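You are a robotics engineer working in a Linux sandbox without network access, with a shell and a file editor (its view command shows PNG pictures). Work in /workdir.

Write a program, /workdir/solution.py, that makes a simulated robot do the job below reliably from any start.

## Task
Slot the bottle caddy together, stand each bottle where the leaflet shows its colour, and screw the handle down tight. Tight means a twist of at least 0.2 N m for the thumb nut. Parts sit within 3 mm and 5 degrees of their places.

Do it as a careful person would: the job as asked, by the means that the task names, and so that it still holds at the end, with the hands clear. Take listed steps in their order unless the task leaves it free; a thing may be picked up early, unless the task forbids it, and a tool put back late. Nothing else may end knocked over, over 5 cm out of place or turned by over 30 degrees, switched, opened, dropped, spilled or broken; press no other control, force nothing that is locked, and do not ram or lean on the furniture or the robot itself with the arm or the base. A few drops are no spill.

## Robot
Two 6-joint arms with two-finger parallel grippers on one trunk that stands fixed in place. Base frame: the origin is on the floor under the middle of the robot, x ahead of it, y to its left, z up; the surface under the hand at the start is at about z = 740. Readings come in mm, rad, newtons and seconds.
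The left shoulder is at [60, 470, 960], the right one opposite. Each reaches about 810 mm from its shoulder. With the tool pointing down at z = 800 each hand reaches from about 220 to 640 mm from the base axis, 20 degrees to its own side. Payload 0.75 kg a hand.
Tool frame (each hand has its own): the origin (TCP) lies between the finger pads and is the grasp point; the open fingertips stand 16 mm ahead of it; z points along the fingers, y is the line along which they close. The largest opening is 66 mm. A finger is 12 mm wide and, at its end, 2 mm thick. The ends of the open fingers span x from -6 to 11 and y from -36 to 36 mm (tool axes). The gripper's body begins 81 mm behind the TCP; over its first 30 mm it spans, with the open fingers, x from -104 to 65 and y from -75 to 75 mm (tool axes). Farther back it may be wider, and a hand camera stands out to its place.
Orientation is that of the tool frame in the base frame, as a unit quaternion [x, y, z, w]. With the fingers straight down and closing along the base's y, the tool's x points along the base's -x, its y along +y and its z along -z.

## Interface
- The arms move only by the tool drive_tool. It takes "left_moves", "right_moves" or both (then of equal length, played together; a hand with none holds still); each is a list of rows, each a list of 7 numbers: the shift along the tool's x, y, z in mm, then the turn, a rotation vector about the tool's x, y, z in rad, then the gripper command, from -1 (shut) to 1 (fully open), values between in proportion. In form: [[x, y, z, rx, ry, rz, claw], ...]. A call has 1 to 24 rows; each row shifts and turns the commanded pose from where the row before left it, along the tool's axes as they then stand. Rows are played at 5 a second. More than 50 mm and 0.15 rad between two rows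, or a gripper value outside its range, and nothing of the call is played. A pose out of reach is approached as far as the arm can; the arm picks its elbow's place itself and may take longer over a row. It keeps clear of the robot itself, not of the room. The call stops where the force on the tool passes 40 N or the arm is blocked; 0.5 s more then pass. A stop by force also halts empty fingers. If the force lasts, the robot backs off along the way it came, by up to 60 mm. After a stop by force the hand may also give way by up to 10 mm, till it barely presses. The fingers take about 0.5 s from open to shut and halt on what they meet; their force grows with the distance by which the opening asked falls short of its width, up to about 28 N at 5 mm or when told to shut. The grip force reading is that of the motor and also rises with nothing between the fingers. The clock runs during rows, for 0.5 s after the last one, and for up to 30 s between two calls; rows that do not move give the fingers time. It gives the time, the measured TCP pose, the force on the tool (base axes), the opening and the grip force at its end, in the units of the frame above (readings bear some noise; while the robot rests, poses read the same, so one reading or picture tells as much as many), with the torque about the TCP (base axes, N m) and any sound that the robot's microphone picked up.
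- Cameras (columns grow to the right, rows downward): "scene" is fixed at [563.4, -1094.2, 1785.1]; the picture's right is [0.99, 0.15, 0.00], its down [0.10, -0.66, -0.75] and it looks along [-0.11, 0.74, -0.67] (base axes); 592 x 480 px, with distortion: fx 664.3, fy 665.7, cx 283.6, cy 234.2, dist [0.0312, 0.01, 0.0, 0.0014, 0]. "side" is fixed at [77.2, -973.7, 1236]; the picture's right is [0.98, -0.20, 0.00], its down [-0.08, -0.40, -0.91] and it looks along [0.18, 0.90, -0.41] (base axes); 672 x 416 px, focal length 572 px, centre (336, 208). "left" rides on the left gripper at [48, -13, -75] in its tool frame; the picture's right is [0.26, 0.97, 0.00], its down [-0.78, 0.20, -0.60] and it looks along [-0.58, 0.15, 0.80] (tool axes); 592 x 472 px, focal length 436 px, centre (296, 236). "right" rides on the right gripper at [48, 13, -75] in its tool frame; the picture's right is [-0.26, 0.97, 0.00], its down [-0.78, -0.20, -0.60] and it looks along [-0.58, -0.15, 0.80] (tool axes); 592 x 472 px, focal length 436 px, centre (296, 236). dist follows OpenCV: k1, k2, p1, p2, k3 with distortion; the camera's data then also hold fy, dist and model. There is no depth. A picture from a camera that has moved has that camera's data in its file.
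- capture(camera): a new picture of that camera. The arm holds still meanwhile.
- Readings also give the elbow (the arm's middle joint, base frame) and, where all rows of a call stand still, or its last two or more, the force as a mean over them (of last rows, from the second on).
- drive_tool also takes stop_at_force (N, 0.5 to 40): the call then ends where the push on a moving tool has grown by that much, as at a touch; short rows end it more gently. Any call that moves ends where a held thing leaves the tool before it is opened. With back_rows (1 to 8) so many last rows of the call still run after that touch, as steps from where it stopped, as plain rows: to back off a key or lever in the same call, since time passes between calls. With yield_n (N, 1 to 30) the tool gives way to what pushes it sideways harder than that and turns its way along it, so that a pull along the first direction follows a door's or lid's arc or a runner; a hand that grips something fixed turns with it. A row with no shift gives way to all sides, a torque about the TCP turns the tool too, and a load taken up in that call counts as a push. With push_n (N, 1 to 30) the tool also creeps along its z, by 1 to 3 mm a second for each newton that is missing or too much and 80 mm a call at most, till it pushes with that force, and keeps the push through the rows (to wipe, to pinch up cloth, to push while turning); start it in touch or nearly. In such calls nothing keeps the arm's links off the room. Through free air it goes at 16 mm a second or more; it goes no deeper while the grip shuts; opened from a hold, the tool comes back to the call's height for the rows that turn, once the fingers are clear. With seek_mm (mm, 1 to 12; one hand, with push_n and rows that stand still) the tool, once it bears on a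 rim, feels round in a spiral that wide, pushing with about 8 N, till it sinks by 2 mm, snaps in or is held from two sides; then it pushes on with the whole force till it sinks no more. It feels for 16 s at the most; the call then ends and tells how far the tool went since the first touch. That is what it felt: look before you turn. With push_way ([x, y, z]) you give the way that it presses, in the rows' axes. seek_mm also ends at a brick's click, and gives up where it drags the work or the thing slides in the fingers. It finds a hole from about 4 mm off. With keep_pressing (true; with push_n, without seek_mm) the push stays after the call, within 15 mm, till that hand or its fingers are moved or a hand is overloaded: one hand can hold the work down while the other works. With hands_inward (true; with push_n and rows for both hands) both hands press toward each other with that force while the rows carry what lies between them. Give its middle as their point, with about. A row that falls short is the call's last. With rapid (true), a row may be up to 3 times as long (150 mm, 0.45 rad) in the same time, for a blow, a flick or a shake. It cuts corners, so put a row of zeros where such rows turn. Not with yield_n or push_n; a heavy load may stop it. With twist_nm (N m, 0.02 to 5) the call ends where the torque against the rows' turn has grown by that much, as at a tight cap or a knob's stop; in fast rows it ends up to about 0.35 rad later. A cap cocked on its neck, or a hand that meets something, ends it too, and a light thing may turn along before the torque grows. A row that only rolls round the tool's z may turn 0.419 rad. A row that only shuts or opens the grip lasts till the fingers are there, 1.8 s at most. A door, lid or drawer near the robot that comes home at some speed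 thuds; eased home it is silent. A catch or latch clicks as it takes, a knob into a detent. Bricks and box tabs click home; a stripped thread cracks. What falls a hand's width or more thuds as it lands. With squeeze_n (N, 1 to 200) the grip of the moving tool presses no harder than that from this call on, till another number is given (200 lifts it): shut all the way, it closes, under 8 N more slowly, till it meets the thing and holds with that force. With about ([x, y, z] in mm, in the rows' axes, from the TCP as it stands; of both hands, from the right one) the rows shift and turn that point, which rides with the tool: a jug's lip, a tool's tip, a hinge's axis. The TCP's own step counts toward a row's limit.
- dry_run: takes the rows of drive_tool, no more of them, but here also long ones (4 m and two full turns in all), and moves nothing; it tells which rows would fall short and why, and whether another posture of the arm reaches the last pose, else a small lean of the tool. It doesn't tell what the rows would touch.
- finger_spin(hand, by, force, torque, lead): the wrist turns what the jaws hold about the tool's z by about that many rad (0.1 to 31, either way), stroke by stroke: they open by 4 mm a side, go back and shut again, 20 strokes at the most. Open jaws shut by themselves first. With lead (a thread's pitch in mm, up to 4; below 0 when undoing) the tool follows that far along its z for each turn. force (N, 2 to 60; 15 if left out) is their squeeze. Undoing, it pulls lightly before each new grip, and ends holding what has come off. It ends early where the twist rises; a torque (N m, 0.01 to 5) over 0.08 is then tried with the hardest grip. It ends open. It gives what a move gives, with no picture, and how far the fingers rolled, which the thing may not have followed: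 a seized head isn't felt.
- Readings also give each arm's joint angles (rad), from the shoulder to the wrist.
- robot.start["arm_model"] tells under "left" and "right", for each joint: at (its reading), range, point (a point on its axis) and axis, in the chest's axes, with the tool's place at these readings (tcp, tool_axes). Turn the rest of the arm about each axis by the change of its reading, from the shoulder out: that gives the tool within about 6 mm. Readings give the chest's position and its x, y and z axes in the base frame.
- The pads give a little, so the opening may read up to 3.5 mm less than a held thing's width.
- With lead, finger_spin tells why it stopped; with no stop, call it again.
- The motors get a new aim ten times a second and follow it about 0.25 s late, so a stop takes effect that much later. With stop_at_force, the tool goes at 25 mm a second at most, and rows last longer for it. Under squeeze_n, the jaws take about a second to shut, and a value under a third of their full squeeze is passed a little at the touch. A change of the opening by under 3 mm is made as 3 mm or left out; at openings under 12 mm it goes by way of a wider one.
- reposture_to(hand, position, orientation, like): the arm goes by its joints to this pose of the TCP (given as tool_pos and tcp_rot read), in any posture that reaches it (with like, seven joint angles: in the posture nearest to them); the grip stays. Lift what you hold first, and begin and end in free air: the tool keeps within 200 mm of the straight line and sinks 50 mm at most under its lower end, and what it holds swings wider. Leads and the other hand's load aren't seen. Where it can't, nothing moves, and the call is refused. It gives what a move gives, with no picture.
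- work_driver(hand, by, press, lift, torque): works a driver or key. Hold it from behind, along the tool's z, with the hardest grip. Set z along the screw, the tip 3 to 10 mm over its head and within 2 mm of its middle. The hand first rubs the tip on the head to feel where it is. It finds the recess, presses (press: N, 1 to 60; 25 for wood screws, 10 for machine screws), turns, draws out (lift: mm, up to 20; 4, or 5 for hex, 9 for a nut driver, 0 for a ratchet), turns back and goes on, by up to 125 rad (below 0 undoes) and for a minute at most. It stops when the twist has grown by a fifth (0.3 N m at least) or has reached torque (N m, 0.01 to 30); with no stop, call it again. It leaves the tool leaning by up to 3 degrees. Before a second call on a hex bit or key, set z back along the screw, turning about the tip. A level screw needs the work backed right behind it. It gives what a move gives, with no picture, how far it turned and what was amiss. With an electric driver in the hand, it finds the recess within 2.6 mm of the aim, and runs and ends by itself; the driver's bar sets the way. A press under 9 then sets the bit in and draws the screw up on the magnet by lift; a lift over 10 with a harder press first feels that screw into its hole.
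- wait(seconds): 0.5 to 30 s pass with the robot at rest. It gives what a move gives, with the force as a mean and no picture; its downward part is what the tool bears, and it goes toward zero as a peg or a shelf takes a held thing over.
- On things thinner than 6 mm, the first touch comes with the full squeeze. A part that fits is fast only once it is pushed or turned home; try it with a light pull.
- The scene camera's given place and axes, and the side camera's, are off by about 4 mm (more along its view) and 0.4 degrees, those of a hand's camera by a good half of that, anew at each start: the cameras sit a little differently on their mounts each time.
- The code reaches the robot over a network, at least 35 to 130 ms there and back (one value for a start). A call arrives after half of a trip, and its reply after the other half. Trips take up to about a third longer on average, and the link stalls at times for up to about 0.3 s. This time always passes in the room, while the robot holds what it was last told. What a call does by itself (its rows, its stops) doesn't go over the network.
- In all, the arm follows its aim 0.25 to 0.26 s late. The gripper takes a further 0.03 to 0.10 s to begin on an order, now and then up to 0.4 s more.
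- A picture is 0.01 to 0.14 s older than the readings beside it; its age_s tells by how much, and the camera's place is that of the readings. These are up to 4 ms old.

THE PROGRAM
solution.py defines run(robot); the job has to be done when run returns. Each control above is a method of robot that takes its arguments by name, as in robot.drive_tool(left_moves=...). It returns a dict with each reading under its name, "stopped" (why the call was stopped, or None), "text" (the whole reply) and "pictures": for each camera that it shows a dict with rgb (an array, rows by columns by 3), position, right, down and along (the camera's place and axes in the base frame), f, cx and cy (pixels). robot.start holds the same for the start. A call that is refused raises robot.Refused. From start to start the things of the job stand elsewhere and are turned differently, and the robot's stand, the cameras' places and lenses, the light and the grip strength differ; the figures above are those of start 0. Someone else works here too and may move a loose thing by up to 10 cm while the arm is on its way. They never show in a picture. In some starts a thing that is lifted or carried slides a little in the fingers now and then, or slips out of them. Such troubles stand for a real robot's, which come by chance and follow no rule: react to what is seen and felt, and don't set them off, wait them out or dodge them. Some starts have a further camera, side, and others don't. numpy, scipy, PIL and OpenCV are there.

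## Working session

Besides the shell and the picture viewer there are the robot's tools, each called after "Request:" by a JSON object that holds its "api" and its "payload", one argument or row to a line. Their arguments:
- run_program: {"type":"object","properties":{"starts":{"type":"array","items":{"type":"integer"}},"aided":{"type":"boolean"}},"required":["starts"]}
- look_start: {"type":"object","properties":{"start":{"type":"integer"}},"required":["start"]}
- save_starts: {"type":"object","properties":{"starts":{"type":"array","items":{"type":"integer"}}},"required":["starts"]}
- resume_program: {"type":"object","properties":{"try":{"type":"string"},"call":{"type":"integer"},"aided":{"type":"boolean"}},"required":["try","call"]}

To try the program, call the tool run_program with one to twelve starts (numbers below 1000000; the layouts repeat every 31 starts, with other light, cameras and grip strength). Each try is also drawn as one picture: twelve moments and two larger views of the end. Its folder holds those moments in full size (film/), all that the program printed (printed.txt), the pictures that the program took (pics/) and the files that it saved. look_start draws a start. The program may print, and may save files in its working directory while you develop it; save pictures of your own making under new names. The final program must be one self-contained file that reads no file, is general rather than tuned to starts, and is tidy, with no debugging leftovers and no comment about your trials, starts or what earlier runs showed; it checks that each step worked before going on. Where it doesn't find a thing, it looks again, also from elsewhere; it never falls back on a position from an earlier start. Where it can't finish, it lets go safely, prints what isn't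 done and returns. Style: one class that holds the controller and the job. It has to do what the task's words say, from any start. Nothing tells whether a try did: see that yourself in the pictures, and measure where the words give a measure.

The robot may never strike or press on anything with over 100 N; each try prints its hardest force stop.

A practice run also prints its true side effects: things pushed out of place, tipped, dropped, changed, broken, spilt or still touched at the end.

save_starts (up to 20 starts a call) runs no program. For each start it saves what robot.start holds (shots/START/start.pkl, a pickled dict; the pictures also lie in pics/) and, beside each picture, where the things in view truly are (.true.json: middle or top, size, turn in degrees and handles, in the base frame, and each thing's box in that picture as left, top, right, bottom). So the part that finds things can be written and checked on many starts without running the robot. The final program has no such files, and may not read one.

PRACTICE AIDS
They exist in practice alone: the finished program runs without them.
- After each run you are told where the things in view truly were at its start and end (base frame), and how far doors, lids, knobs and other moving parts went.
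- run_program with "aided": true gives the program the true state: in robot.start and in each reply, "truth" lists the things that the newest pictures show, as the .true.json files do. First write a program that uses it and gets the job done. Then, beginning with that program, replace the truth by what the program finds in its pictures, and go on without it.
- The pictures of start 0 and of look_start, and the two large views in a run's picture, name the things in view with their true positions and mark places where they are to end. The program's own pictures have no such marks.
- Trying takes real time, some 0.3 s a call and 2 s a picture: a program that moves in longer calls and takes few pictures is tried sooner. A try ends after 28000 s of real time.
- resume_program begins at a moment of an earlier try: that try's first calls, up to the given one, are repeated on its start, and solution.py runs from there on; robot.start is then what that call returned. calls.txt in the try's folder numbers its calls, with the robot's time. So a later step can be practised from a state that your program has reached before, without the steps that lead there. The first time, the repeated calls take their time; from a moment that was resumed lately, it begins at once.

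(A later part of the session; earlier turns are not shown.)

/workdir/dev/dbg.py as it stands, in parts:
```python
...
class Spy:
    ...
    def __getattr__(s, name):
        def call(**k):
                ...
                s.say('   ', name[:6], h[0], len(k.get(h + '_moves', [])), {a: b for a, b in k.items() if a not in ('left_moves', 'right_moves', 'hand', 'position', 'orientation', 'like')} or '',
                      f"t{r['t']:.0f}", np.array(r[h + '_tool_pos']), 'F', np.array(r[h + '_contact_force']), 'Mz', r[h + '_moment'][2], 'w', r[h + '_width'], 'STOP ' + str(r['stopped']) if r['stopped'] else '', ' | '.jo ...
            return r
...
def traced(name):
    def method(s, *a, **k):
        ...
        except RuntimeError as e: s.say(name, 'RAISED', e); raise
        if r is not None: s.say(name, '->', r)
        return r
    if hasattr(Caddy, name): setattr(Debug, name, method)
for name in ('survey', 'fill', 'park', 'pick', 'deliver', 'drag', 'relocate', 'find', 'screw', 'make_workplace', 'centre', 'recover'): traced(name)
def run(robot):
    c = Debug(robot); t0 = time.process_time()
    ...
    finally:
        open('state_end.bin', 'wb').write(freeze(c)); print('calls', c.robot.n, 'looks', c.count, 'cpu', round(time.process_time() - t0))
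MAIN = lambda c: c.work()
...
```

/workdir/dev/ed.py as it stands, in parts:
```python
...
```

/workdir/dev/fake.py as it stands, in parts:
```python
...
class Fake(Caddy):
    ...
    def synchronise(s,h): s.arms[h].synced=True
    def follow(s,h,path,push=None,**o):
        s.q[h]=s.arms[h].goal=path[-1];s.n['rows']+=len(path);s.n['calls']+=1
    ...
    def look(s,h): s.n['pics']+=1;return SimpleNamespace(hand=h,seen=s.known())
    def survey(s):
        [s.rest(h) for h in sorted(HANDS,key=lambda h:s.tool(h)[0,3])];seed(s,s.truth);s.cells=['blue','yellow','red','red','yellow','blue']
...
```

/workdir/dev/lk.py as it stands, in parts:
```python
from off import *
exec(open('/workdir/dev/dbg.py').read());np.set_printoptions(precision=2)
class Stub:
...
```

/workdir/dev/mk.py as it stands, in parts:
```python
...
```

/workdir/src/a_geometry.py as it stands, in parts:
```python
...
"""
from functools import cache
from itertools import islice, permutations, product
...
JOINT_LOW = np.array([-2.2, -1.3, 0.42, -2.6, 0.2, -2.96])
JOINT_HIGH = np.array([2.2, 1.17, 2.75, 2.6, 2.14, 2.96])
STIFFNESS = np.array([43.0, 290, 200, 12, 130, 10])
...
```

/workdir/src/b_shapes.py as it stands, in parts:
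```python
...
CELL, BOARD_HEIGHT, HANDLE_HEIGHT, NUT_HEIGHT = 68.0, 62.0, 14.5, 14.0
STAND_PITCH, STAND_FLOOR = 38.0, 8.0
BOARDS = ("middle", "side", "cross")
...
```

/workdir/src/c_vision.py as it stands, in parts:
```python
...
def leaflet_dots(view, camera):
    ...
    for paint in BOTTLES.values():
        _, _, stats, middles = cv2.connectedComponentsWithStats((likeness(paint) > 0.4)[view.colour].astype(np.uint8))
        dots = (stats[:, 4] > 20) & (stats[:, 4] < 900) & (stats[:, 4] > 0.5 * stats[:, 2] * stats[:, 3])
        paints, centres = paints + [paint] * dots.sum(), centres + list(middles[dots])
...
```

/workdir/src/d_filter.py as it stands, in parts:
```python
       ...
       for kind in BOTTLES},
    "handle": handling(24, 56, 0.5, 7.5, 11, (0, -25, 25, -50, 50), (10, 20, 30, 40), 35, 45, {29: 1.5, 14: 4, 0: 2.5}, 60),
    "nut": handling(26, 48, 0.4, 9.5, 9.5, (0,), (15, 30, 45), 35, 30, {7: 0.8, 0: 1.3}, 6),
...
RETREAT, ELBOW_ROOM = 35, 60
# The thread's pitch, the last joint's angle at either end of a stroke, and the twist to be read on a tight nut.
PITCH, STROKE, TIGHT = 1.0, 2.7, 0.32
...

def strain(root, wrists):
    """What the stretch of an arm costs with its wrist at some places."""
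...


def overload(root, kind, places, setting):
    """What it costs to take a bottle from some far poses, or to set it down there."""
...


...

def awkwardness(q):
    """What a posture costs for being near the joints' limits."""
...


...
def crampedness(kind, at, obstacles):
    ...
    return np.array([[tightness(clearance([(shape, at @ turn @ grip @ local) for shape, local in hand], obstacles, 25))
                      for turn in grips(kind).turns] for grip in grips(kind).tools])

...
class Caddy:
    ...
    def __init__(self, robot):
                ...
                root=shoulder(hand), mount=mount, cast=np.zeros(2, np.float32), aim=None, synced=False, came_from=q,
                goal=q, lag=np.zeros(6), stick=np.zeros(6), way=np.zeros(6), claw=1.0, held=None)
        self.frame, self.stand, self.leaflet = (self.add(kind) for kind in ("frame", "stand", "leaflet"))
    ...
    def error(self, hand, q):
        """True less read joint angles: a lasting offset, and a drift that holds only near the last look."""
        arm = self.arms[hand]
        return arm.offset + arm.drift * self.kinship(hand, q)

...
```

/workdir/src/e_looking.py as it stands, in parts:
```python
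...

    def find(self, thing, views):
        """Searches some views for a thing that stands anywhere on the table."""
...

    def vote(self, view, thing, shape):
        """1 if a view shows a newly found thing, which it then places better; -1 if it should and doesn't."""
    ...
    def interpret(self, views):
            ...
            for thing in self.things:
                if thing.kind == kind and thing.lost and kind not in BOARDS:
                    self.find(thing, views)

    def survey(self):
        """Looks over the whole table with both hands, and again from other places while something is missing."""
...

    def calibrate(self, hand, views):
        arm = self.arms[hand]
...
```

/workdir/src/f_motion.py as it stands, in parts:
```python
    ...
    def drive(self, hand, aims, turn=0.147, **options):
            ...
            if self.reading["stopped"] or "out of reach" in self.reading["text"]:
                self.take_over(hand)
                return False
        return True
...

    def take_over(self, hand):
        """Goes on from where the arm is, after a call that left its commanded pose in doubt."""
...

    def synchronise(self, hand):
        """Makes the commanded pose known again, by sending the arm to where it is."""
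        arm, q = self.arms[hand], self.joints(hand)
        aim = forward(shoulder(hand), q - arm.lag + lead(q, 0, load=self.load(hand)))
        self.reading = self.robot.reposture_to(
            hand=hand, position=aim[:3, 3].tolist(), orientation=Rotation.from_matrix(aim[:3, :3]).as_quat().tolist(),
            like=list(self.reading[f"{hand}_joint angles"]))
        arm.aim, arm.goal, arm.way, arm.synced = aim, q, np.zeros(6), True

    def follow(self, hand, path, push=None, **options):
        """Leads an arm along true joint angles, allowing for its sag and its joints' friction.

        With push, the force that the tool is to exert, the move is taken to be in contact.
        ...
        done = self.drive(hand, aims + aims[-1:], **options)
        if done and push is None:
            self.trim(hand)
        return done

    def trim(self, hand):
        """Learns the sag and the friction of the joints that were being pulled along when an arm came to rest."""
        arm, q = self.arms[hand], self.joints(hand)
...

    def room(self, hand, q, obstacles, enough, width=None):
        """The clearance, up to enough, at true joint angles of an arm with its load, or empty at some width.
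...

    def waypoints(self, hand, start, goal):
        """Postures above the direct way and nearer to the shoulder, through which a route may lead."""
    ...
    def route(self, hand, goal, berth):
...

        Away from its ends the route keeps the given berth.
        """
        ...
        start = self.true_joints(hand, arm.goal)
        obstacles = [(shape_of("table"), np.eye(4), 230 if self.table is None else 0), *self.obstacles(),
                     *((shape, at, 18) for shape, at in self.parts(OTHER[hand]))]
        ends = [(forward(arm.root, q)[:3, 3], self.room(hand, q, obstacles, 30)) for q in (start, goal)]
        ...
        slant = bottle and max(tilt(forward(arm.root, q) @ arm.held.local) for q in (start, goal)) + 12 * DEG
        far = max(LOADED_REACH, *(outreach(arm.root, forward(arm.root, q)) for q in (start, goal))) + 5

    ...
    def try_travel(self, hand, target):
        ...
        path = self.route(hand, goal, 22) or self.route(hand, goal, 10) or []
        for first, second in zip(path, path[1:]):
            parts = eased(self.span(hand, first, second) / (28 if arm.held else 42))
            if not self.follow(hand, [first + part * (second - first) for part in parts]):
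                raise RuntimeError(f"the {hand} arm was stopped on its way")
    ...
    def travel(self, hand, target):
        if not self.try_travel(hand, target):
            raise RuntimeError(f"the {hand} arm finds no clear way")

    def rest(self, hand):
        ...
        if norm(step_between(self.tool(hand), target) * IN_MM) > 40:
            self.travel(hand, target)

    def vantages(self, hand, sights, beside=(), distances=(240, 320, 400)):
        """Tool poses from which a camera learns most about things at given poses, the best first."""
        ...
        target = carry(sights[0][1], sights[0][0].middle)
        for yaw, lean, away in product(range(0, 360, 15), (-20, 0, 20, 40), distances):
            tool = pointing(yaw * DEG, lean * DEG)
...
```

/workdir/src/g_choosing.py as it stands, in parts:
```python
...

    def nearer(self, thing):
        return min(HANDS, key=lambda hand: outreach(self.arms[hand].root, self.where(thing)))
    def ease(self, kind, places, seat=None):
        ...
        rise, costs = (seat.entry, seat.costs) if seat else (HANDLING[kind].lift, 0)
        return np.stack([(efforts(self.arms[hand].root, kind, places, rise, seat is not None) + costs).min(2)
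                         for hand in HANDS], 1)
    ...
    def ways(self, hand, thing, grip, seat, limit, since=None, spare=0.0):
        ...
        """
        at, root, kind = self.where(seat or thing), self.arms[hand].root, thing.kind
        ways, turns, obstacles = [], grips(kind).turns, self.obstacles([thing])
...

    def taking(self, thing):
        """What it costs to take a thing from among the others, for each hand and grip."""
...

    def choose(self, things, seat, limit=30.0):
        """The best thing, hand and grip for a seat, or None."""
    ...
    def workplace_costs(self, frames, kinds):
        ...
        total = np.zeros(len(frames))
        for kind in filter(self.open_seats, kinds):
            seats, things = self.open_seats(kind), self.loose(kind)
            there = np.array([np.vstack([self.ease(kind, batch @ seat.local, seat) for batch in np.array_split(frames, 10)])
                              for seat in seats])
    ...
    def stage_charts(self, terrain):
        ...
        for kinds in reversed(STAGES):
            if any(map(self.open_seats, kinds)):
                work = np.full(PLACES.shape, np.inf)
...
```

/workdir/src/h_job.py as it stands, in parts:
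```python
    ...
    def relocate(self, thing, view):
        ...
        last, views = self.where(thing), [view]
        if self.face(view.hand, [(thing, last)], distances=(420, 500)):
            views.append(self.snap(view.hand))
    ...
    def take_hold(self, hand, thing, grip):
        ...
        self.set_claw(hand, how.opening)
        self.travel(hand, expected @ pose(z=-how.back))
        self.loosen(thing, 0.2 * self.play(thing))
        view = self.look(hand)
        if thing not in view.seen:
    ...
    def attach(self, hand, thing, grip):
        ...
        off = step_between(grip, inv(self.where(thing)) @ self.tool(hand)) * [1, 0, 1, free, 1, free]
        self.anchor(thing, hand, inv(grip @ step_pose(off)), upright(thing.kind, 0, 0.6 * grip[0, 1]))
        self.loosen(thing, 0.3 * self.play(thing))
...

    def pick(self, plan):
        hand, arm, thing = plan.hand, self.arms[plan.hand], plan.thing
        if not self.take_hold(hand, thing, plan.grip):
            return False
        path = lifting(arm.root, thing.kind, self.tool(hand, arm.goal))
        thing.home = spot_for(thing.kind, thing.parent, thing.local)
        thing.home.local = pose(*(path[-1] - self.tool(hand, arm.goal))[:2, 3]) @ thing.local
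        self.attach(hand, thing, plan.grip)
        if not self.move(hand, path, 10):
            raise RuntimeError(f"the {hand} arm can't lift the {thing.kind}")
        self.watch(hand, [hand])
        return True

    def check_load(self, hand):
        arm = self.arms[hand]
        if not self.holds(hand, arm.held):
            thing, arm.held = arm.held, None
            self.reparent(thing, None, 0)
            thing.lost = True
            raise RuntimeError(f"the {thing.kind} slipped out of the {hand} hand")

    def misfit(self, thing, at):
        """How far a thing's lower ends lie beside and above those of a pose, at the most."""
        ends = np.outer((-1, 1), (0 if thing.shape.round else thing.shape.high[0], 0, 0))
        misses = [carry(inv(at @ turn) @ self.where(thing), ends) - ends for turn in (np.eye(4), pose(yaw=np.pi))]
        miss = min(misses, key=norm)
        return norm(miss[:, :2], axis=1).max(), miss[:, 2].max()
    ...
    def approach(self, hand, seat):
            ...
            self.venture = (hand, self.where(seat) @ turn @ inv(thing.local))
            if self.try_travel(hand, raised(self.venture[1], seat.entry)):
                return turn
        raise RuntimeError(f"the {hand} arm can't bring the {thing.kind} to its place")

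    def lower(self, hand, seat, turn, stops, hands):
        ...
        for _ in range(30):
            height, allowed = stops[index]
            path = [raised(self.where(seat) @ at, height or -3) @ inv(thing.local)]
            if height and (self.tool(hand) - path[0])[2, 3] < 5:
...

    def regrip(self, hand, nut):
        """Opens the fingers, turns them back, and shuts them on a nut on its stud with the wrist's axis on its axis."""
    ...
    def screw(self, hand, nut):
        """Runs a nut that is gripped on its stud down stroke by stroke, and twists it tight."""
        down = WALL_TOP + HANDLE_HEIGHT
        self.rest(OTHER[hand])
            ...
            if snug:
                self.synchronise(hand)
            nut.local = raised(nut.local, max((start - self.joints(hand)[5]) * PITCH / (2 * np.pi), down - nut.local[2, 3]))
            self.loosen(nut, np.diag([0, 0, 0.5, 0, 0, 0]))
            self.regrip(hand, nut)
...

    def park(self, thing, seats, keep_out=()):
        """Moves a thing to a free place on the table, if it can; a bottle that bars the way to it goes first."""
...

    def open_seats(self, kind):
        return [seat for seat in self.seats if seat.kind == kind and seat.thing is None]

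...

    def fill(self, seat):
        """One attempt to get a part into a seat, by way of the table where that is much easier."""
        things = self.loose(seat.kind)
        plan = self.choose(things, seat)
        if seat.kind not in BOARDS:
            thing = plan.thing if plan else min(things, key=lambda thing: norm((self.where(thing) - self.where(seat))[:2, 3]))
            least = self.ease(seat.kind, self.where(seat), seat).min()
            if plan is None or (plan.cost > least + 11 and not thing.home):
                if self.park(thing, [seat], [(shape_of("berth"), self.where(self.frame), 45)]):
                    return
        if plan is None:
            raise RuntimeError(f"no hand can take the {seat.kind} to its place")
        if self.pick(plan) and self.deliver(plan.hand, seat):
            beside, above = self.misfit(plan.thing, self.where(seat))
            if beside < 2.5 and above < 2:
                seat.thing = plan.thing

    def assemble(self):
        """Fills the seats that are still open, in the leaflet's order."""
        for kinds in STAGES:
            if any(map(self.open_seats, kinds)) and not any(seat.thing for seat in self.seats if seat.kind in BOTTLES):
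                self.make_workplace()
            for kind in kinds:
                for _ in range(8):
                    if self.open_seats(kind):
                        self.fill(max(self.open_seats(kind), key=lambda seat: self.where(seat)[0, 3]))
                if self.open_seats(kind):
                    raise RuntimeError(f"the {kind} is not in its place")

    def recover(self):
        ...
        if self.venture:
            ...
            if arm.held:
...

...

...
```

```bash
cd /workdir/dev && sed -n 1,22p ../src/a_geometry.py && cat > /tmp/e.py <<'E'
from ed import *
sub(A,"JOINT_HIGH = np.array([2.2, 1.17,","JOINT_HIGH = np.array([2.2, 1.2,")
sub(A,"from functools import","from contextlib import suppress\nfrom functools import")
sub(C,"(likeness(paint) > 0.4)[view.colour].astype(np.uint8))","(likeness(paint) > 0.25)[view.colour].astype(np.uint8))")
sub(C,"(stats[:, 4] > 20)","(stats[:, 4] > 5)")
# grips
between(D,"# The thread's pitch","def strain",'''# The thread's pitch, and the last joint's angle at either end of a stroke.
PITCH, STROKE = 1.0, 2.7
# Twists as read, the wrist's own friction included: of a nut that is down, of a tight one, and the one to aim at.
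SNUG, TIGHT, FIRM = 0.14, 0.24, 0.32


def squared(kind, grip):
    """A grip after the pads have turned a thing that they met askew."""
    skew = 0 if kind in ROUND else wrap(np.arctan2(-grip[0, 1], grip[1, 1]), np.pi)
    return pose(grip[0, 3], 0, grip[2, 3], -skew) @ pose_of(grip[:3, :3], 0) if abs(skew) > 0.1 else grip


@cache
def grips(kind):
    """Tool poses in a thing's frame, as taken and as held, their costs, and the turns that leave the thing as it is.

    Rough grips reach farther but only serve to move a thing on the table.
    """
    how, tools, chosen = HANDLING[kind], [], []
    angles = list(product(how.shifts, np.r_[0, how.leans, np.negative(how.leans)], [0]))
    if kind == "handle":
        angles += product((0, -35, 35, -70, 70), (-50, -40, -28, 28, 40, 50), (-45, -34, -23, -12, 12, 23, 34, 45))
    for shift, lean, skew in angles:
        tool = (pose(shift, 0, how.pinch) @ pointing(skew * DEG, lean * DEG)
                @ pose(-4.5 * abs(np.sin(lean * DEG)), 0, -how.depth))
        tool = raised(tool, max(0, 2.5 - carry(tool, finger_shape(1).corners)[:, 2].min()))
        if carry(tool, arm_shapes("left")[3].corners)[:, 2].min() > 8:
            tools, chosen = [*tools, tool], [*chosen, (shift, lean, skew)]
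    limits = {"nut": (0, 0, 0), "handle": (50, 40, 45)}.get(kind, (np.inf, 40, 0))
    return SimpleNamespace(
        tools=np.array(tools), held=np.array([squared(kind, tool) for tool in tools]),
        costs=np.square(np.divide(chosen, (40, 22, 16))).sum(1), rough=(np.abs(chosen) > limits).any(1),
        turns=np.array([pose(yaw=yaw * DEG) for yaw in range(0, 360, 15 if kind in ROUND else 180)]))


''')
between(D,"def overload","def awkwardness",'''def overload(arm, kind, places, setting):
    """What it costs to take a bottle from some poses beyond where the arm can raise it, or to set it down there."""
    excess = (outreach(arm.root, places) - arm.reach).clip(0) * (kind in BOTTLES)
    return (excess / 12) ** 2 if setting else excess / 30


def efforts(arm, kind, places, rise, setting):
    """The strain of holding a thing at each of some poses and higher by rise, with each grip and in each turn."""
    tools, places = grips(kind).held if setting else grips(kind).tools, np.reshape(places, (-1, 4, 4))
    wrists = np.einsum("nij,gtj->ngti", places[:, :3], grips(kind).turns @ tools[:, None] @ [0, 0, -HAND, 1], optimize=True)
    return (strain(arm.root, wrists) + strain(arm.root, wrists + rise * UP)
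            + overload(arm, kind, places, setting)[:, None, None])


def lifting(arm, thing, tool):
    """The tool poses by which a thing leaves its place; a far bottle is first drawn in, just above the table."""
    how, excess = HANDLING[thing.kind], outreach(arm.root, tool) - arm.reach
    lift = how.entry if thing.parent and thing.parent.kind == "frame" else how.lift
    if thing.kind not in BOTTLES or thing.parent or excess < 10:
        return [raised(tool, lift / 2), raised(tool, lift)]
    inward = excess * unit((arm.root - tool)[:2, 3])
    return [*(pose(*part * inward, 14) @ tool for part in (0.1, 0.4, 0.7, 1)), pose(*inward, lift) @ tool]


''')
sub(D,"handling(24, 56,","handling(24, 60,")
sub(D,"way=np.zeros(6), claw=1.0, held=None)","way=np.zeros(6), claw=1.0, held=None, reach=600,\n                way_out=None)")
# looking
between(E,"    def find(self","    def vote",'''    def vacancies(self, thing):
        """The free places in the stand and the caddy into which a thing may have dropped."""
        kinds = BOTTLES if thing.kind in BOTTLES else [thing.kind]
        return [seat for seat in (thing.home, *self.seats) if seat and seat.parent and seat.kind in kinds
                and not any(self.at_seat(other, seat) for other in self.known(*kinds))]

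    def find(self, thing, views):
        """Searches some views for a thing that stands anywhere on the table, or in a place that fits it."""
        riders = [(other.shape, other.local) for other in self.things if other.parent is thing is self.stand]
        shape = joined([*riders, (thing.shape, np.eye(4))]) if riders else None
        along = thing.local[:3, 0] if thing is self.frame and self.seats else np.zeros(3)
        thing.lost, options, matches = True, [], []
        for view in views if thing.kind not in BOARDS else ():
            camera = self.camera(view)
            rest = unclaimed(view, camera, self.scenery(view))
            options += [(score, view, at) for score, at in guesses(rest, camera, shape or thing.shape, self.rng)]
        spread, others = upright(thing.kind, min(20, 0.2 * thing.shape.radius), 0.15), self.obstacles()
        options = [(view, None, at @ pose(yaw=np.pi * (at[:3, 0] @ along < 0)), spread)
                   for _, view, at in sorted(options, key=lambda option: -option[0])[:12]]
        options += [(view, seat.parent, seat.local, 4 * SLOTTED) for seat in self.vacancies(thing) for view in views]
        for view, parent, at, spread in options:
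            self.anchor(thing, parent, at, spread)
            result = self.compare(view, thing, shape=shape)
            if (result and result.fit > 0.45 and result.colour > 0.45 and result.count > 0.25 * len(thing.shape.points)
                    and (parent or clearance([(thing.shape, at @ step_pose(result.step))], others, 0) > -6)):
                matches.append((result.merit + 0.05 * np.log(result.count), result, view, (parent, at, spread)))
        for _, result, first, place in sorted(matches, key=lambda found: -found[0])[:3]:
            self.anchor(thing, *place)
            self.absorb(result)
            if sum(self.vote(view, thing, shape) for view in (first, *views)) > 0:
                return True
        thing.parent, thing.lost = None, True
        return False

''')
sub(E,"if thing.kind == kind and thing.lost and kind not in BOARDS:","if thing.kind == kind and thing.lost:")
between(E,"    def survey(self","    def calibrate",'''    def survey(self, first=False):
        """Looks over the whole table with both hands, and again from other places while something is missing.

        Later surveys look from somewhat different places, and do without a part till its turn comes.
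        """
        views = []
        for outlooks in OUTLOOKS:
            for hand in sorted(HANDS, key=lambda hand: -self.tool(hand)[0, 3]):
                self.rest(OTHER[hand])
                for x, y, z, yaw, lean in outlooks if first else self.rng.normal(outlooks, (25, 25, 0, 12, 3)):
                    if self.try_travel(hand, pose(x, SIDE[hand] * y, z) @ pointing(SIDE[hand] * yaw * DEG, lean * DEG)):
                        self.set_claw(hand, OPENING)
                        views.append(self.snap(hand))
                if self.table is None:
                    self.calibrate(hand, [view for view in views if view.hand == hand])
            self.interpret(views)
            if len(self.known()) == len(self.things):
                break
        missing = [thing.kind for thing in (self.things if first else (self.frame, self.leaflet)) if thing.lost]
        if missing:
            raise RuntimeError("can't find the " + ", the ".join(missing))
        if self.table is None:
            self.table = self.table_outline(views)

''')
sub(E,'''        arm = self.arms[hand]
        arm.cast = table_cast''','''        if not views:
            raise RuntimeError(f"the {hand} hand gets no view of the table")
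        arm = self.arms[hand]
        arm.cast = table_cast''')
# motion
sub(F,'''                self.take_over(hand)
                return False''','''                self.synchronise(hand)
                self.check_load(hand)
                return False''')
between(F,"    def take_over","    def follow",'''    def synchronise(self, hand):
        """Makes the commanded pose known where it is in doubt, by sending the arm to where it is."""
        arm, q = self.arms[hand], self.joints(hand)
        aim = forward(shoulder(hand), q - arm.lag + lead(q, 0, load=self.load(hand)))
        arm.aim, arm.goal, arm.way, arm.synced = forward(shoulder(hand), q), q, np.zeros(6), False
        with suppress(self.robot.Refused):
            self.reading = self.robot.reposture_to(
                hand=hand, position=aim[:3, 3].tolist(), orientation=Rotation.from_matrix(aim[:3, :3]).as_quat().tolist(),
                like=list(self.reading[f"{hand}_joint angles"]))
            arm.aim, arm.synced = aim, True

''')
sub(F,'''        """Leads an arm along true joint angles, allowing for its sag and its joints' friction.
''','''        """Leads an arm along true joint angles, allowing for sag and friction, and tells whether it got there.
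''')
sub(F,'''        if done and push is None:
            self.trim(hand)
        return done''','''        if done and push is None:
            if arm.held and (forward(arm.root, path[-1]) - self.tool(hand))[2, 3] > 15:
                self.synchronise(hand)
                return False
            self.trim(hand)
        return done''')
sub(F,'''        obstacles = [(shape_of("table"), np.eye(4), 230 if self.table is None else 0), *self.obstacles(),
                     *((shape, at, 18) for shape, at in self.parts(OTHER[hand]))]''','''        lowest = min(carry(at, shape.corners)[:, 2].min() for q in (start, goal) for shape, at in self.laden(hand, q))
        obstacles = [(shape_of("table"), np.eye(4), np.clip(lowest - TABLE - 60, 0, 230)), *self.obstacles(),
                     *((shape, at, 18) for shape, at in self.parts(OTHER[hand]))]''')
sub(F,"Away from its ends the route keeps the given berth.","Away from its ends the route keeps the given berth, and it never dips much below them.")
between(F,"    def room(self","    def waypoints",'''    def laden(self, hand, q, width=None):
        """The parts of an arm beyond the elbow at true joint angles, with its load, or empty at some width."""
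        arm = self.arms[hand]
        parts = arm_parts(hand, arm.root, q, width or self.width(hand))[1:]
        return [*parts, (arm.held.shape, parts[-1][1] @ arm.held.local)] if arm.held and not width else parts

    def room(self, hand, q, obstacles, enough, width=None):
        """The clearance, up to enough, of a laden arm. The robot keeps clear of its body by the angles that it reads."""
        as_read = arm_parts(hand, shoulder(hand), q - self.arms[hand].offset, width or self.width(hand))[1:]
        return clearance(self.laden(hand, q, width), obstacles, clearance(as_read, [(shape_of("room"), np.eye(4), 0)], enough))

''')
sub(F,"max(LOADED_REACH,","max(arm.reach,")
sub(F,"            parts = eased(self.span(hand, first, second) / (28 if arm.held else 42))\n","            parts = eased(self.span(hand, first, second) / (18 if self.load(hand) > 1 else 28 if arm.held else 42))\n")
sub(F,'''        for first, second in zip(path, path[1:]):
            parts''','''        for first, second in zip(path, path[1:]):
            arm.way_out = None
            parts''')
sub(F,'''> 40:
            self.travel(hand, target)''','''> 40:
            self.try_travel(hand, target)''')
# choosing
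sub(G,"efforts(self.arms[hand].root,","efforts(self.arms[hand],")
between(G,"        at, root, kind = self.where(seat or thing)","    def taking",'''        at, arm, kind = self.where(seat or thing), self.arms[hand], thing.kind
        ways, turns, obstacles, held = [], grips(kind).turns, self.obstacles([thing]), squared(kind, grip)
        tools = at @ turns @ (held if seat else grip)
        extras = np.full(len(tools), overload(arm, kind, at, seat is not None))
        if not seat and not thing.parent and extras[0]:
            extras += tightness(clearance([(shape_of(kind), place) for place in lifting(arm, thing, at)[1:]], obstacles, 25))
        if since is not None:
            extras += [0.15 * (inverse(arm.root, tool)[5] - inverse(arm.root, since)[5]) ** 2 for tool in tools]
        bounds = extras + strain(arm.root, (tools @ [0, 0, -HAND, 1])[:, :3])
        for index in np.argsort(bounds):
            if bounds[index] < limit:
                tool = tools[index]
                if seat:
                    leaving, free = [raised(tool, seat.entry / 2), raised(tool, seat.entry)], raised(tool, RETREAT)
                else:
                    leaving, free = lifting(arm, thing, tool), tool @ pose(z=-HANDLING[kind].back)
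                cost = extras[index] + self.stance(hand, kind, tool, leaving, free, obstacles, limit - extras[index])
                if cost < limit and not seat and held is not grip:
                    cost += (10 - clearance([(shape_of(kind), tool @ inv(held))], obstacles, 10)) / 4
                if cost < limit:
                    ways.append((cost, turns[index]))
                    limit = min(limit, cost - 0.1 + spare)
        return sorted(ways, key=lambda way: way[0])

''')
sub(G,"limit=30.0","limit=45.0")
sub(G,'''    def nearer(self''','''    def at_seat(self, thing, seat):
        return (np.abs(self.where(thing) - self.where(seat))[:3, 3] < (15, 15, 60)).all()

    def nearer(self''')
sub(G,'''        for kind in filter(self.open_seats, kinds):
            seats, things = self.open_seats(kind), self.loose(kind)
''','''        for kind in filter(self.loose, kinds):
            things = self.loose(kind)
            seats = self.open_seats(kind)[:len(things)]
''')
sub(D,"for turn in grips(kind).turns] for grip in grips(kind).tools])","for turn in grips(kind).turns] for grip in grips(kind).held])")
sub(F,"def vantages(self, hand, sights, beside=(), distances=(240, 320, 400)):","def vantages(self, hand, sights, beside=(), distances=(240, 320, 400), leans=(-20, 0, 20, 40)):")
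sub(F,"product(range(0, 360, 15), (-20, 0, 20, 40), distances)","product(range(0, 360, 15), leans, distances)")
# job
sub(H,"distances=(420, 500)):","distances=(400, 480), leans=(-20, -5, 10)):")
sub(H,'''        self.travel(hand, expected @ pose(z=-how.back))
''','''        self.travel(hand, expected @ pose(z=-how.back))
        self.arms[hand].way_out = (self.tool(hand), how.opening)
''')
sub(H,"inv(grip @ step_pose(off))","inv(squared(thing.kind, grip) @ step_pose(off))")
between(H,"    def pick(self","    def misfit",'''    def pick(self, plan):
        """Grips a thing and lifts it, and notes where it can be put back. False if it was not got hold of."""
        hand, arm, thing = plan.hand, self.arms[plan.hand], plan.thing
        if not self.take_hold(hand, thing, plan.grip):
            return False
        tool = self.tool(hand, arm.goal)
        path, local = lifting(arm, thing, tool), thing.local @ plan.grip @ inv(squared(thing.kind, plan.grip))
        if thing.parent is not self.frame or thing.kind == "nut":
            thing.home = spot_for(thing.kind, thing.parent, pose(*(path[-1] - tool)[:2, 3]) @ local)
        self.attach(hand, thing, plan.grip)
        arm.way_out = (path[-1], HANDLING[thing.kind].opening)
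        if not self.move(hand, path, 10):
            raise RuntimeError(f"the {hand} arm can't lift the {thing.kind}")
        self.watch(hand, [hand])
        return True

    def check_load(self, hand):
        arm = self.arms[hand]
        if arm.held and not self.holds(hand, arm.held):
            thing, arm.held = arm.held, None
            self.reparent(thing, None, 0)
            thing.lost, self.venture = True, None
            arm.way_out = (raised(self.tool(hand), RETREAT), HANDLING[thing.kind].opening)
            raise RuntimeError(f"the {thing.kind} slipped out of the {hand} hand")

''')
sub(H,'''            if self.try_travel(hand, raised(self.venture[1], seat.entry)):
''','''            if self.try_travel(hand, raised(self.venture[1], seat.entry)):
                self.arms[hand].way_out = (self.tool(hand), HANDLING[thing.kind].opening)
''')
sub(H,'''            height, allowed = stops[index]
''','''            if seat.parent and seat.parent.misses > 1:
                raise RuntimeError(f"the {seat.parent.kind} is not where it was")
            height, allowed = stops[index]
''')
between(H,"    def regrip(self","    def park(self",'''    def regrip(self, hand, nut, aside=0):
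        """Opens the fingers, turns them back, and shuts them on a nut on its stud, the wrist's axis aside from its own."""
        self.set_claw(hand, HANDLING["nut"].opening)
        self.roll(hand, -STROKE)
        self.jostle_frame(1)
        if nut not in self.look(hand).seen and nut.misses > 1:
            raise RuntimeError("the nut is not seen on its stud")
        at, grip = self.where(nut), grips("nut").tools[0]
        self.move(hand, at @ pose(yaw=heading(inv(at) @ self.tool(hand)) - heading(grip)) @ grip @ pose(aside), 10)
        self.set_claw(hand, 0)
        if self.width(hand) < HANDLING["nut"].width / 2:
            raise RuntimeError("the fingers miss the nut on its stud")

    def twist(self, hand):
        """Turns a gripped nut on in small steps while the pads stay on it, and gives the greatest twist that was read."""
        width, most = self.width(hand), 0
        for _ in range(13):
            self.roll(hand, self.arms[hand].goal[5] + 0.05, 0.03)
            most = max(most, abs(self.reading[f"{hand}_moment"][2]))
            if most > FIRM or self.width(hand) < width - 1.5:
                break
        return most

    def run_down(self, hand, nut):
        """Turns a nut that is gripped on its stud stroke by stroke till it is down, and gives the twist on it."""
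        for _ in range(14):
            start = self.joints(hand)[5]
            free = self.roll(hand, STROKE, twist_nm=0.1)
            sunk = (self.joints(hand)[5] - start) * PITCH / (2 * np.pi)
            nut.local = raised(nut.local, max(-sunk, HANDLE_TOP - nut.local[2, 3]))
            self.loosen(nut, np.diag([0, 0, 0.5, 0, 0, 0]))
            self.regrip(hand, nut)
            twist = 0 if free else self.twist(hand)
            if twist > SNUG:
                return twist
        raise RuntimeError("the nut does not run down")

    def screw(self, hand, nut):
        """Screws a gripped nut down, lets go of it, and tells whether it is down and tight.

        Where the pads slip too soon, they grip off its middle, so that their edges catch in the knurl.
        """
        self.rest(OTHER[hand])
        twist = self.run_down(hand, nut)
        for aside in (0, 0, 1.5, 2.5, 2, 3):
            if twist <= FIRM:
                self.regrip(hand, nut, aside)
                twist = max(twist, self.twist(hand))
        self.let_go(hand, "nut")
        return nut in self.look(hand).seen and nut.local[2, 3] < HANDLE_TOP + 2 and twist > TIGHT

''')
sub(B,"STAND_PITCH, STAND_FLOOR = 38.0, 8.0","HANDLE_TOP = WALL_TOP + HANDLE_HEIGHT\nSTAND_PITCH, STAND_FLOOR = 38.0, 8.0")
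sub(G,"WALL_TOP + HANDLE_HEIGHT","HANDLE_TOP")
sub(H,'''    def open_seats(self, kind):
        return [seat for seat in self.seats if seat.kind == kind and seat.thing is None]''','''    def open_seats(self, *kinds):
        return [seat for seat in self.seats if seat.kind in kinds and seat.thing is None]''')
sub(G,"if any(map(self.open_seats, kinds)):","if self.open_seats(*kinds):")
between(H,"    def fill(self","def run(robot",'''    def fill(self, seat):
        """One attempt to get a part into a seat, by way of the table where that is much easier."""
        inside = [thing for thing in self.loose() if thing.parent is self.frame and self.at_seat(thing, seat)]
        things, around = inside or self.loose(seat.kind), [(shape_of("berth"), self.where(self.frame), 45)]
        if not things:
            raise RuntimeError(f"can't find the {seat.kind}")
        plan = self.choose(things, seat) if things[0].kind == seat.kind else None
        if seat.kind not in BOARDS:
            thing = plan.thing if plan else min(things, key=lambda thing: outreach(self.where(thing), self.where(seat)))
            least = self.ease(seat.kind, self.where(seat), seat).min()
            if plan is None or (plan.cost > least + 11 and not thing.home):
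                if self.park(thing, [seat] if thing.kind == seat.kind else self.open_seats(thing.kind), around):
                    return
        if plan is None:
            raise RuntimeError(f"no hand can take the {seat.kind} to its place")
        if inside and seat.kind == "nut":
            done = self.take_hold(plan.hand, plan.thing, plan.grip) and self.screw(plan.hand, plan.thing)
        else:
            done = self.pick(plan) and self.deliver(plan.hand, seat)
        if done and (np.array(self.misfit(plan.thing, self.where(seat))) < (2.5, 2)).all():
            seat.thing = plan.thing

    def assemble(self):
        """Fills the seats that are still open, in the leaflet's order."""
        for kinds in STAGES:
            if self.open_seats(*kinds) and not any(thing.parent for thing in self.known(*BOTTLES)):
                self.make_workplace()
            for kind in kinds:
                for _ in range(8):
                    if any(thing.misses > 2 and not thing.parent for thing in self.known(*BOTTLES)):
                        self.survey()
                    if self.open_seats(kind):
                        self.fill(max(self.open_seats(kind), key=lambda seat: self.where(seat)[0, 3]))
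                if self.open_seats(kind):
                    raise RuntimeError(f"the {kind} is not in its place")

    def recover(self):
        """Notes where something has failed, takes the hands out, and puts back what one of them still holds."""
        if self.venture:
            self.snags.append(self.venture)
        for hand, arm in self.arms.items():
            if self.load(hand) > 1 and outreach(arm.root, self.tool(hand)) > arm.reach - 25:
                arm.reach -= 20
            if arm.way_out:
                outside, opening = arm.way_out
                self.set_claw(hand, 0 if arm.held else opening)
                self.move(hand, pose_of(self.tool(hand)[:3, :3], outside[:3, 3]), 10)
            if arm.held:
                self.rest(OTHER[hand])
                self.deliver(hand, arm.held.home)
        self.venture = None

    def withdraw(self, hand):
        """Lowers what a hand still holds till it bears on something, lets go, and takes the hand clear."""
        thing = self.arms[hand].held
        if thing:
            self.move(hand, raised(self.tool(hand), TABLE - self.where(thing)[2, 3]), 5, np.zeros(3), stop_at_force=15)
            self.let_go(hand, thing.kind)
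        self.rest(hand)

    def attempt(self, step, *arguments):
        """Tells whether a step went through, and prints the trouble if it didn't."""
        try:
            step(*arguments)
        except (RuntimeError, self.robot.Refused) as trouble:
            print(f"Trouble: {trouble}")
            return False
        return True

    def work(self):
        """Does the job. After a trouble it looks anew and goes on, till several troubles come with no progress."""
        setbacks, left = [], None
        while left != [] and setbacks.count(left) < 5:
            if self.attempt(self.recover) and self.attempt(self.survey, not setbacks):
                self.seats = self.seats or self.make_seats()
                self.attempt(self.assemble)
            left = [seat.kind for seat in self.open_seats(*HANDLING)] if self.seats else ["all parts"]
            setbacks.append(left)
        if left:
            self.attempt(self.recover)
        for hand in HANDS * 2:
            self.attempt(self.withdraw, hand)
        print(f"Not in place: {', '.join(left)}." if left else "The caddy is assembled, filled and screwed tight.")


''')
E
./py /tmp/e.py && sed -i 's/def survey(s):/def survey(s,first=False):/' fake.py && cat all.sh && time bash all.sh 2>&1 | cut -c1-260
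```

```text
"""Slots the bottle caddy together, fills it as the leaflet shows, and screws the handle down.

The hand cameras match shape models to their pictures. One Kalman filter holds the places of all
things together with the errors of both arms, so that each look improves both. Lengths are in mm.
"""
from functools import cache
from itertools import islice, permutations, product
from types import SimpleNamespace

import cv2
import numpy as np
from numpy.linalg import inv, norm
from scipy.interpolate import PchipInterpolator
from scipy.ndimage import map_coordinates
from scipy.sparse.csgraph import dijkstra
from scipy.spatial import ConvexHull
from scipy.spatial.transform import Rotation

TABLE = 740.0
HANDS = ("left", "right")
OTHER = {"left": "right", "right": "left"}
SIDE = {"left": 1, "right": -1}
cd /workdir/dev;(python t17.py "${1:-range(31)}[::2]" x > /tmp/a.txt 2>&1 & python t17.py "${1:-range(31)}[1::2]" x >/tmp/b.txt 2>&1; wait; cat /tmp/a.txt /tmp/b.txt)
0 33s (486,37,161) P P P P P DL(385,67,162) DR(381,6,138) DR(334,-61,106)  ok
2 40s (479,170,121) P P P DL(503,211,105) DL(413,117,70) DL(334,-17,94) P nutL0:12  ok
4 38s (441,127,79) P P P DL(397,116,62) DL(401,95,68) DL(319,-40,92) P  ok
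6 29s (510,-20,44) P P DL(452,-64,49) DL(370,-1,90) DR(370,-51,90)  ok
8 38s (390,40,90) P P P sidL10:13 DL(360,-74,111) P  ok
10 31s (544,-16,14) P P P P P DR(442,-43,14) DL(433,59,153) DR(436,-67,117) DR(418,-130,140) P hanL40:19  ok
12 32s (580,-68,169) P P DR(402,-57,175) DR(353,-47,173) DR(348,-39,170) midL20:11 sidR40:14 DR(359,-83,153)  ok
14 35s (459,141,4) P P P DL(473,38,45) DL(371,53,87) DR(381,-19,92) DL(370,-40,97) ginR33:11 P  ok
16 34s (468,-35,76) P P P P DL(394,-69,108) DR(332,35,89) DR(331,-70,89)  ok
18 31s (522,-112,42) P P P DR(407,-190,37) DR(345,-105,78) DL(354,-1,82) DL(350,-51,80) P hanL28:19  ok
20 33s (431,-19,155) P P DL(432,47,132) DR(332,28,90) DR(332,-47,90) P  ok
22 36s (471,131,112) P P P DL(439,140,123) DR(411,138,111) P DL(413,124,112) DR(435,-50,101) DL(430,-59,104) P P bitR45:12 P  ok
24 39s (529,130,4) P P P DL(481,136,0) P DL(499,36,42) DL(402,7,69) DL(330,-70,95)  ok
26 35s (488,69,164) P P P P P DL(416,89,164) DL(415,12,17) DR(456,-82,59) DL(351,-144,96) P hanL28:18  ok
28 35s (535,34,171) P P P P DL(410,87,162) DL(396,48,180) DR(415,-52,41) DL(330,-48,73) hanL40:11  ok
30 36s (503,-15,20) P P P P P DR(374,-7,5) DL(372,34,167) DR(446,-89,137) DR(350,-60,109)  ok
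1 35s (442,146,90) P P P P DL(401,141,72) DL(347,83,92) DL(350,-57,94) P  ok
3 40s (485,244,103) !slack-0.06 P P P P DL(383,233,61) DL(389,72,84) DL(350,-0,102) ginR33:11 P  ok
5 28s (489,-119,76) P P DR(441,-88,51) DL(377,-42,84) DL(370,-38,87) sidL28:13 croL30:14 P  ok
7 33s (458,-24,94) P P P DL(412,-64,118) DR(332,19,96) DR(335,-56,94) P  ok
9 28s (508,-108,4) P P DR(475,-50,161) DR(427,-36,162) DR(410,-19,167) midL25:11 sidL40:15 DR(445,-141,131) P hanL40:11  ok
11 34s (549,-20,11) P P P P DR(476,48,163) DL(409,79,160) DR(409,-38,122) DR(352,-50,97) P nutR45:11  ok
13 34s (471,-13,80) P P DL(369,45,118) P DR(343,-63,95) P hanL40:12 P nutL45:11  ok
15 30s (601,55,106) P P P DL(517,51,138) DR(420,80,110) DR(399,-5,94) DL(393,-75,100) P  ok
17 39s (514,61,108) P P P P P DL(474,119,115) DR(390,37,77) DL(334,-64,99)  ok
19 34s (443,38,88) P P P DL(431,59,93) DR(391,37,76) DL(335,-64,98) P  ok
21 31s (501,1,16) P P DR(416,-88,35) DL(433,-32,48) DL(333,-14,90)  ok
23 33s (597,-43,12) P P P P DR(419,-55,6) DR(431,-159,47) DR(429,-216,61) DR(367,-102,96) DR(369,-74,98) DR(370,-60,100) sidL28:12 DL(428,-57,75) croL30:14 DL(370,-60,100) P  ok
25 40s (549,-40,175) P P P P P DR(411,49,155) DR(342,-23,113) P  ok
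27 36s (540,119,165) P P DL(468,138,165) DL(415,39,24) DR(461,3,49) DL(350,-24,88) P P cidR45:11 hanL40:11 P  ok
29 36s (435,27,96) P DL(392,54,112) DR(343,-38,85) P P P nutL45:11  ok
real	9m14.910s
user	17m15.194s
sys	0m18.868s
```

```bash
cd /workdir/dev && cat > /tmp/e.py <<'E'
from ed import *
X='dev/dbg.py'
sub(X,"'w', r[h + '_width'], 'STOP","'g', r[h + '_grip_force'], 'w', r[h + '_width'], 'STOP")
sub(X,"'centre', 'recover'): traced","'centre', 'recover', 'twist'): traced")
sub(X,"""print('calls', c.robot.n,""","""report(c); print('calls', c.robot.n,""")
sub(X,"def run(robot):","""def report(c):
    c.robot.capture(camera='scene'); T = c.robot.truth
    out = []
    for seat in c.seats:
        if seat.thing and seat.kind in BOTTLES:
            e = (seat.thing.local - seat.local)[:2, 3]; x = f'{e[0]:.1f},{e[1]:.1f}'
            if T:
                f = [t for t in T if 'frame' in t['name']][0]; F = pose(*f['centre'][:2], 740, heading(c.where(c.frame)) + wrap(f['yaw'] * DEG - heading(c.where(c.frame)), np.pi))
                d = min(((carry(inv(F), t['centre']) - seat.local[:3, 3])[:2] for t in T if seat.kind in t['name']), key=norm, default=[99, 99]); x += f'|{d[0]:.1f},{d[1]:.1f}'
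            out.append(x)
    print('bottles', '  '.join(out), 'twists', TW)
TW = []
def run(robot):""")
sub(X,"        if r is not None: s.say(name, '->', r)","        if name == 'twist': TW.append(r)\n        if r is not None: s.say(name, '->', r)")
E
./py /tmp/e.py; cd /workdir; python dev/mk.py dbg.py; python -m pyflakes solution.py 2>&1 | head
```

```text
2181 lines
python3.13: No module named pyflakes
```

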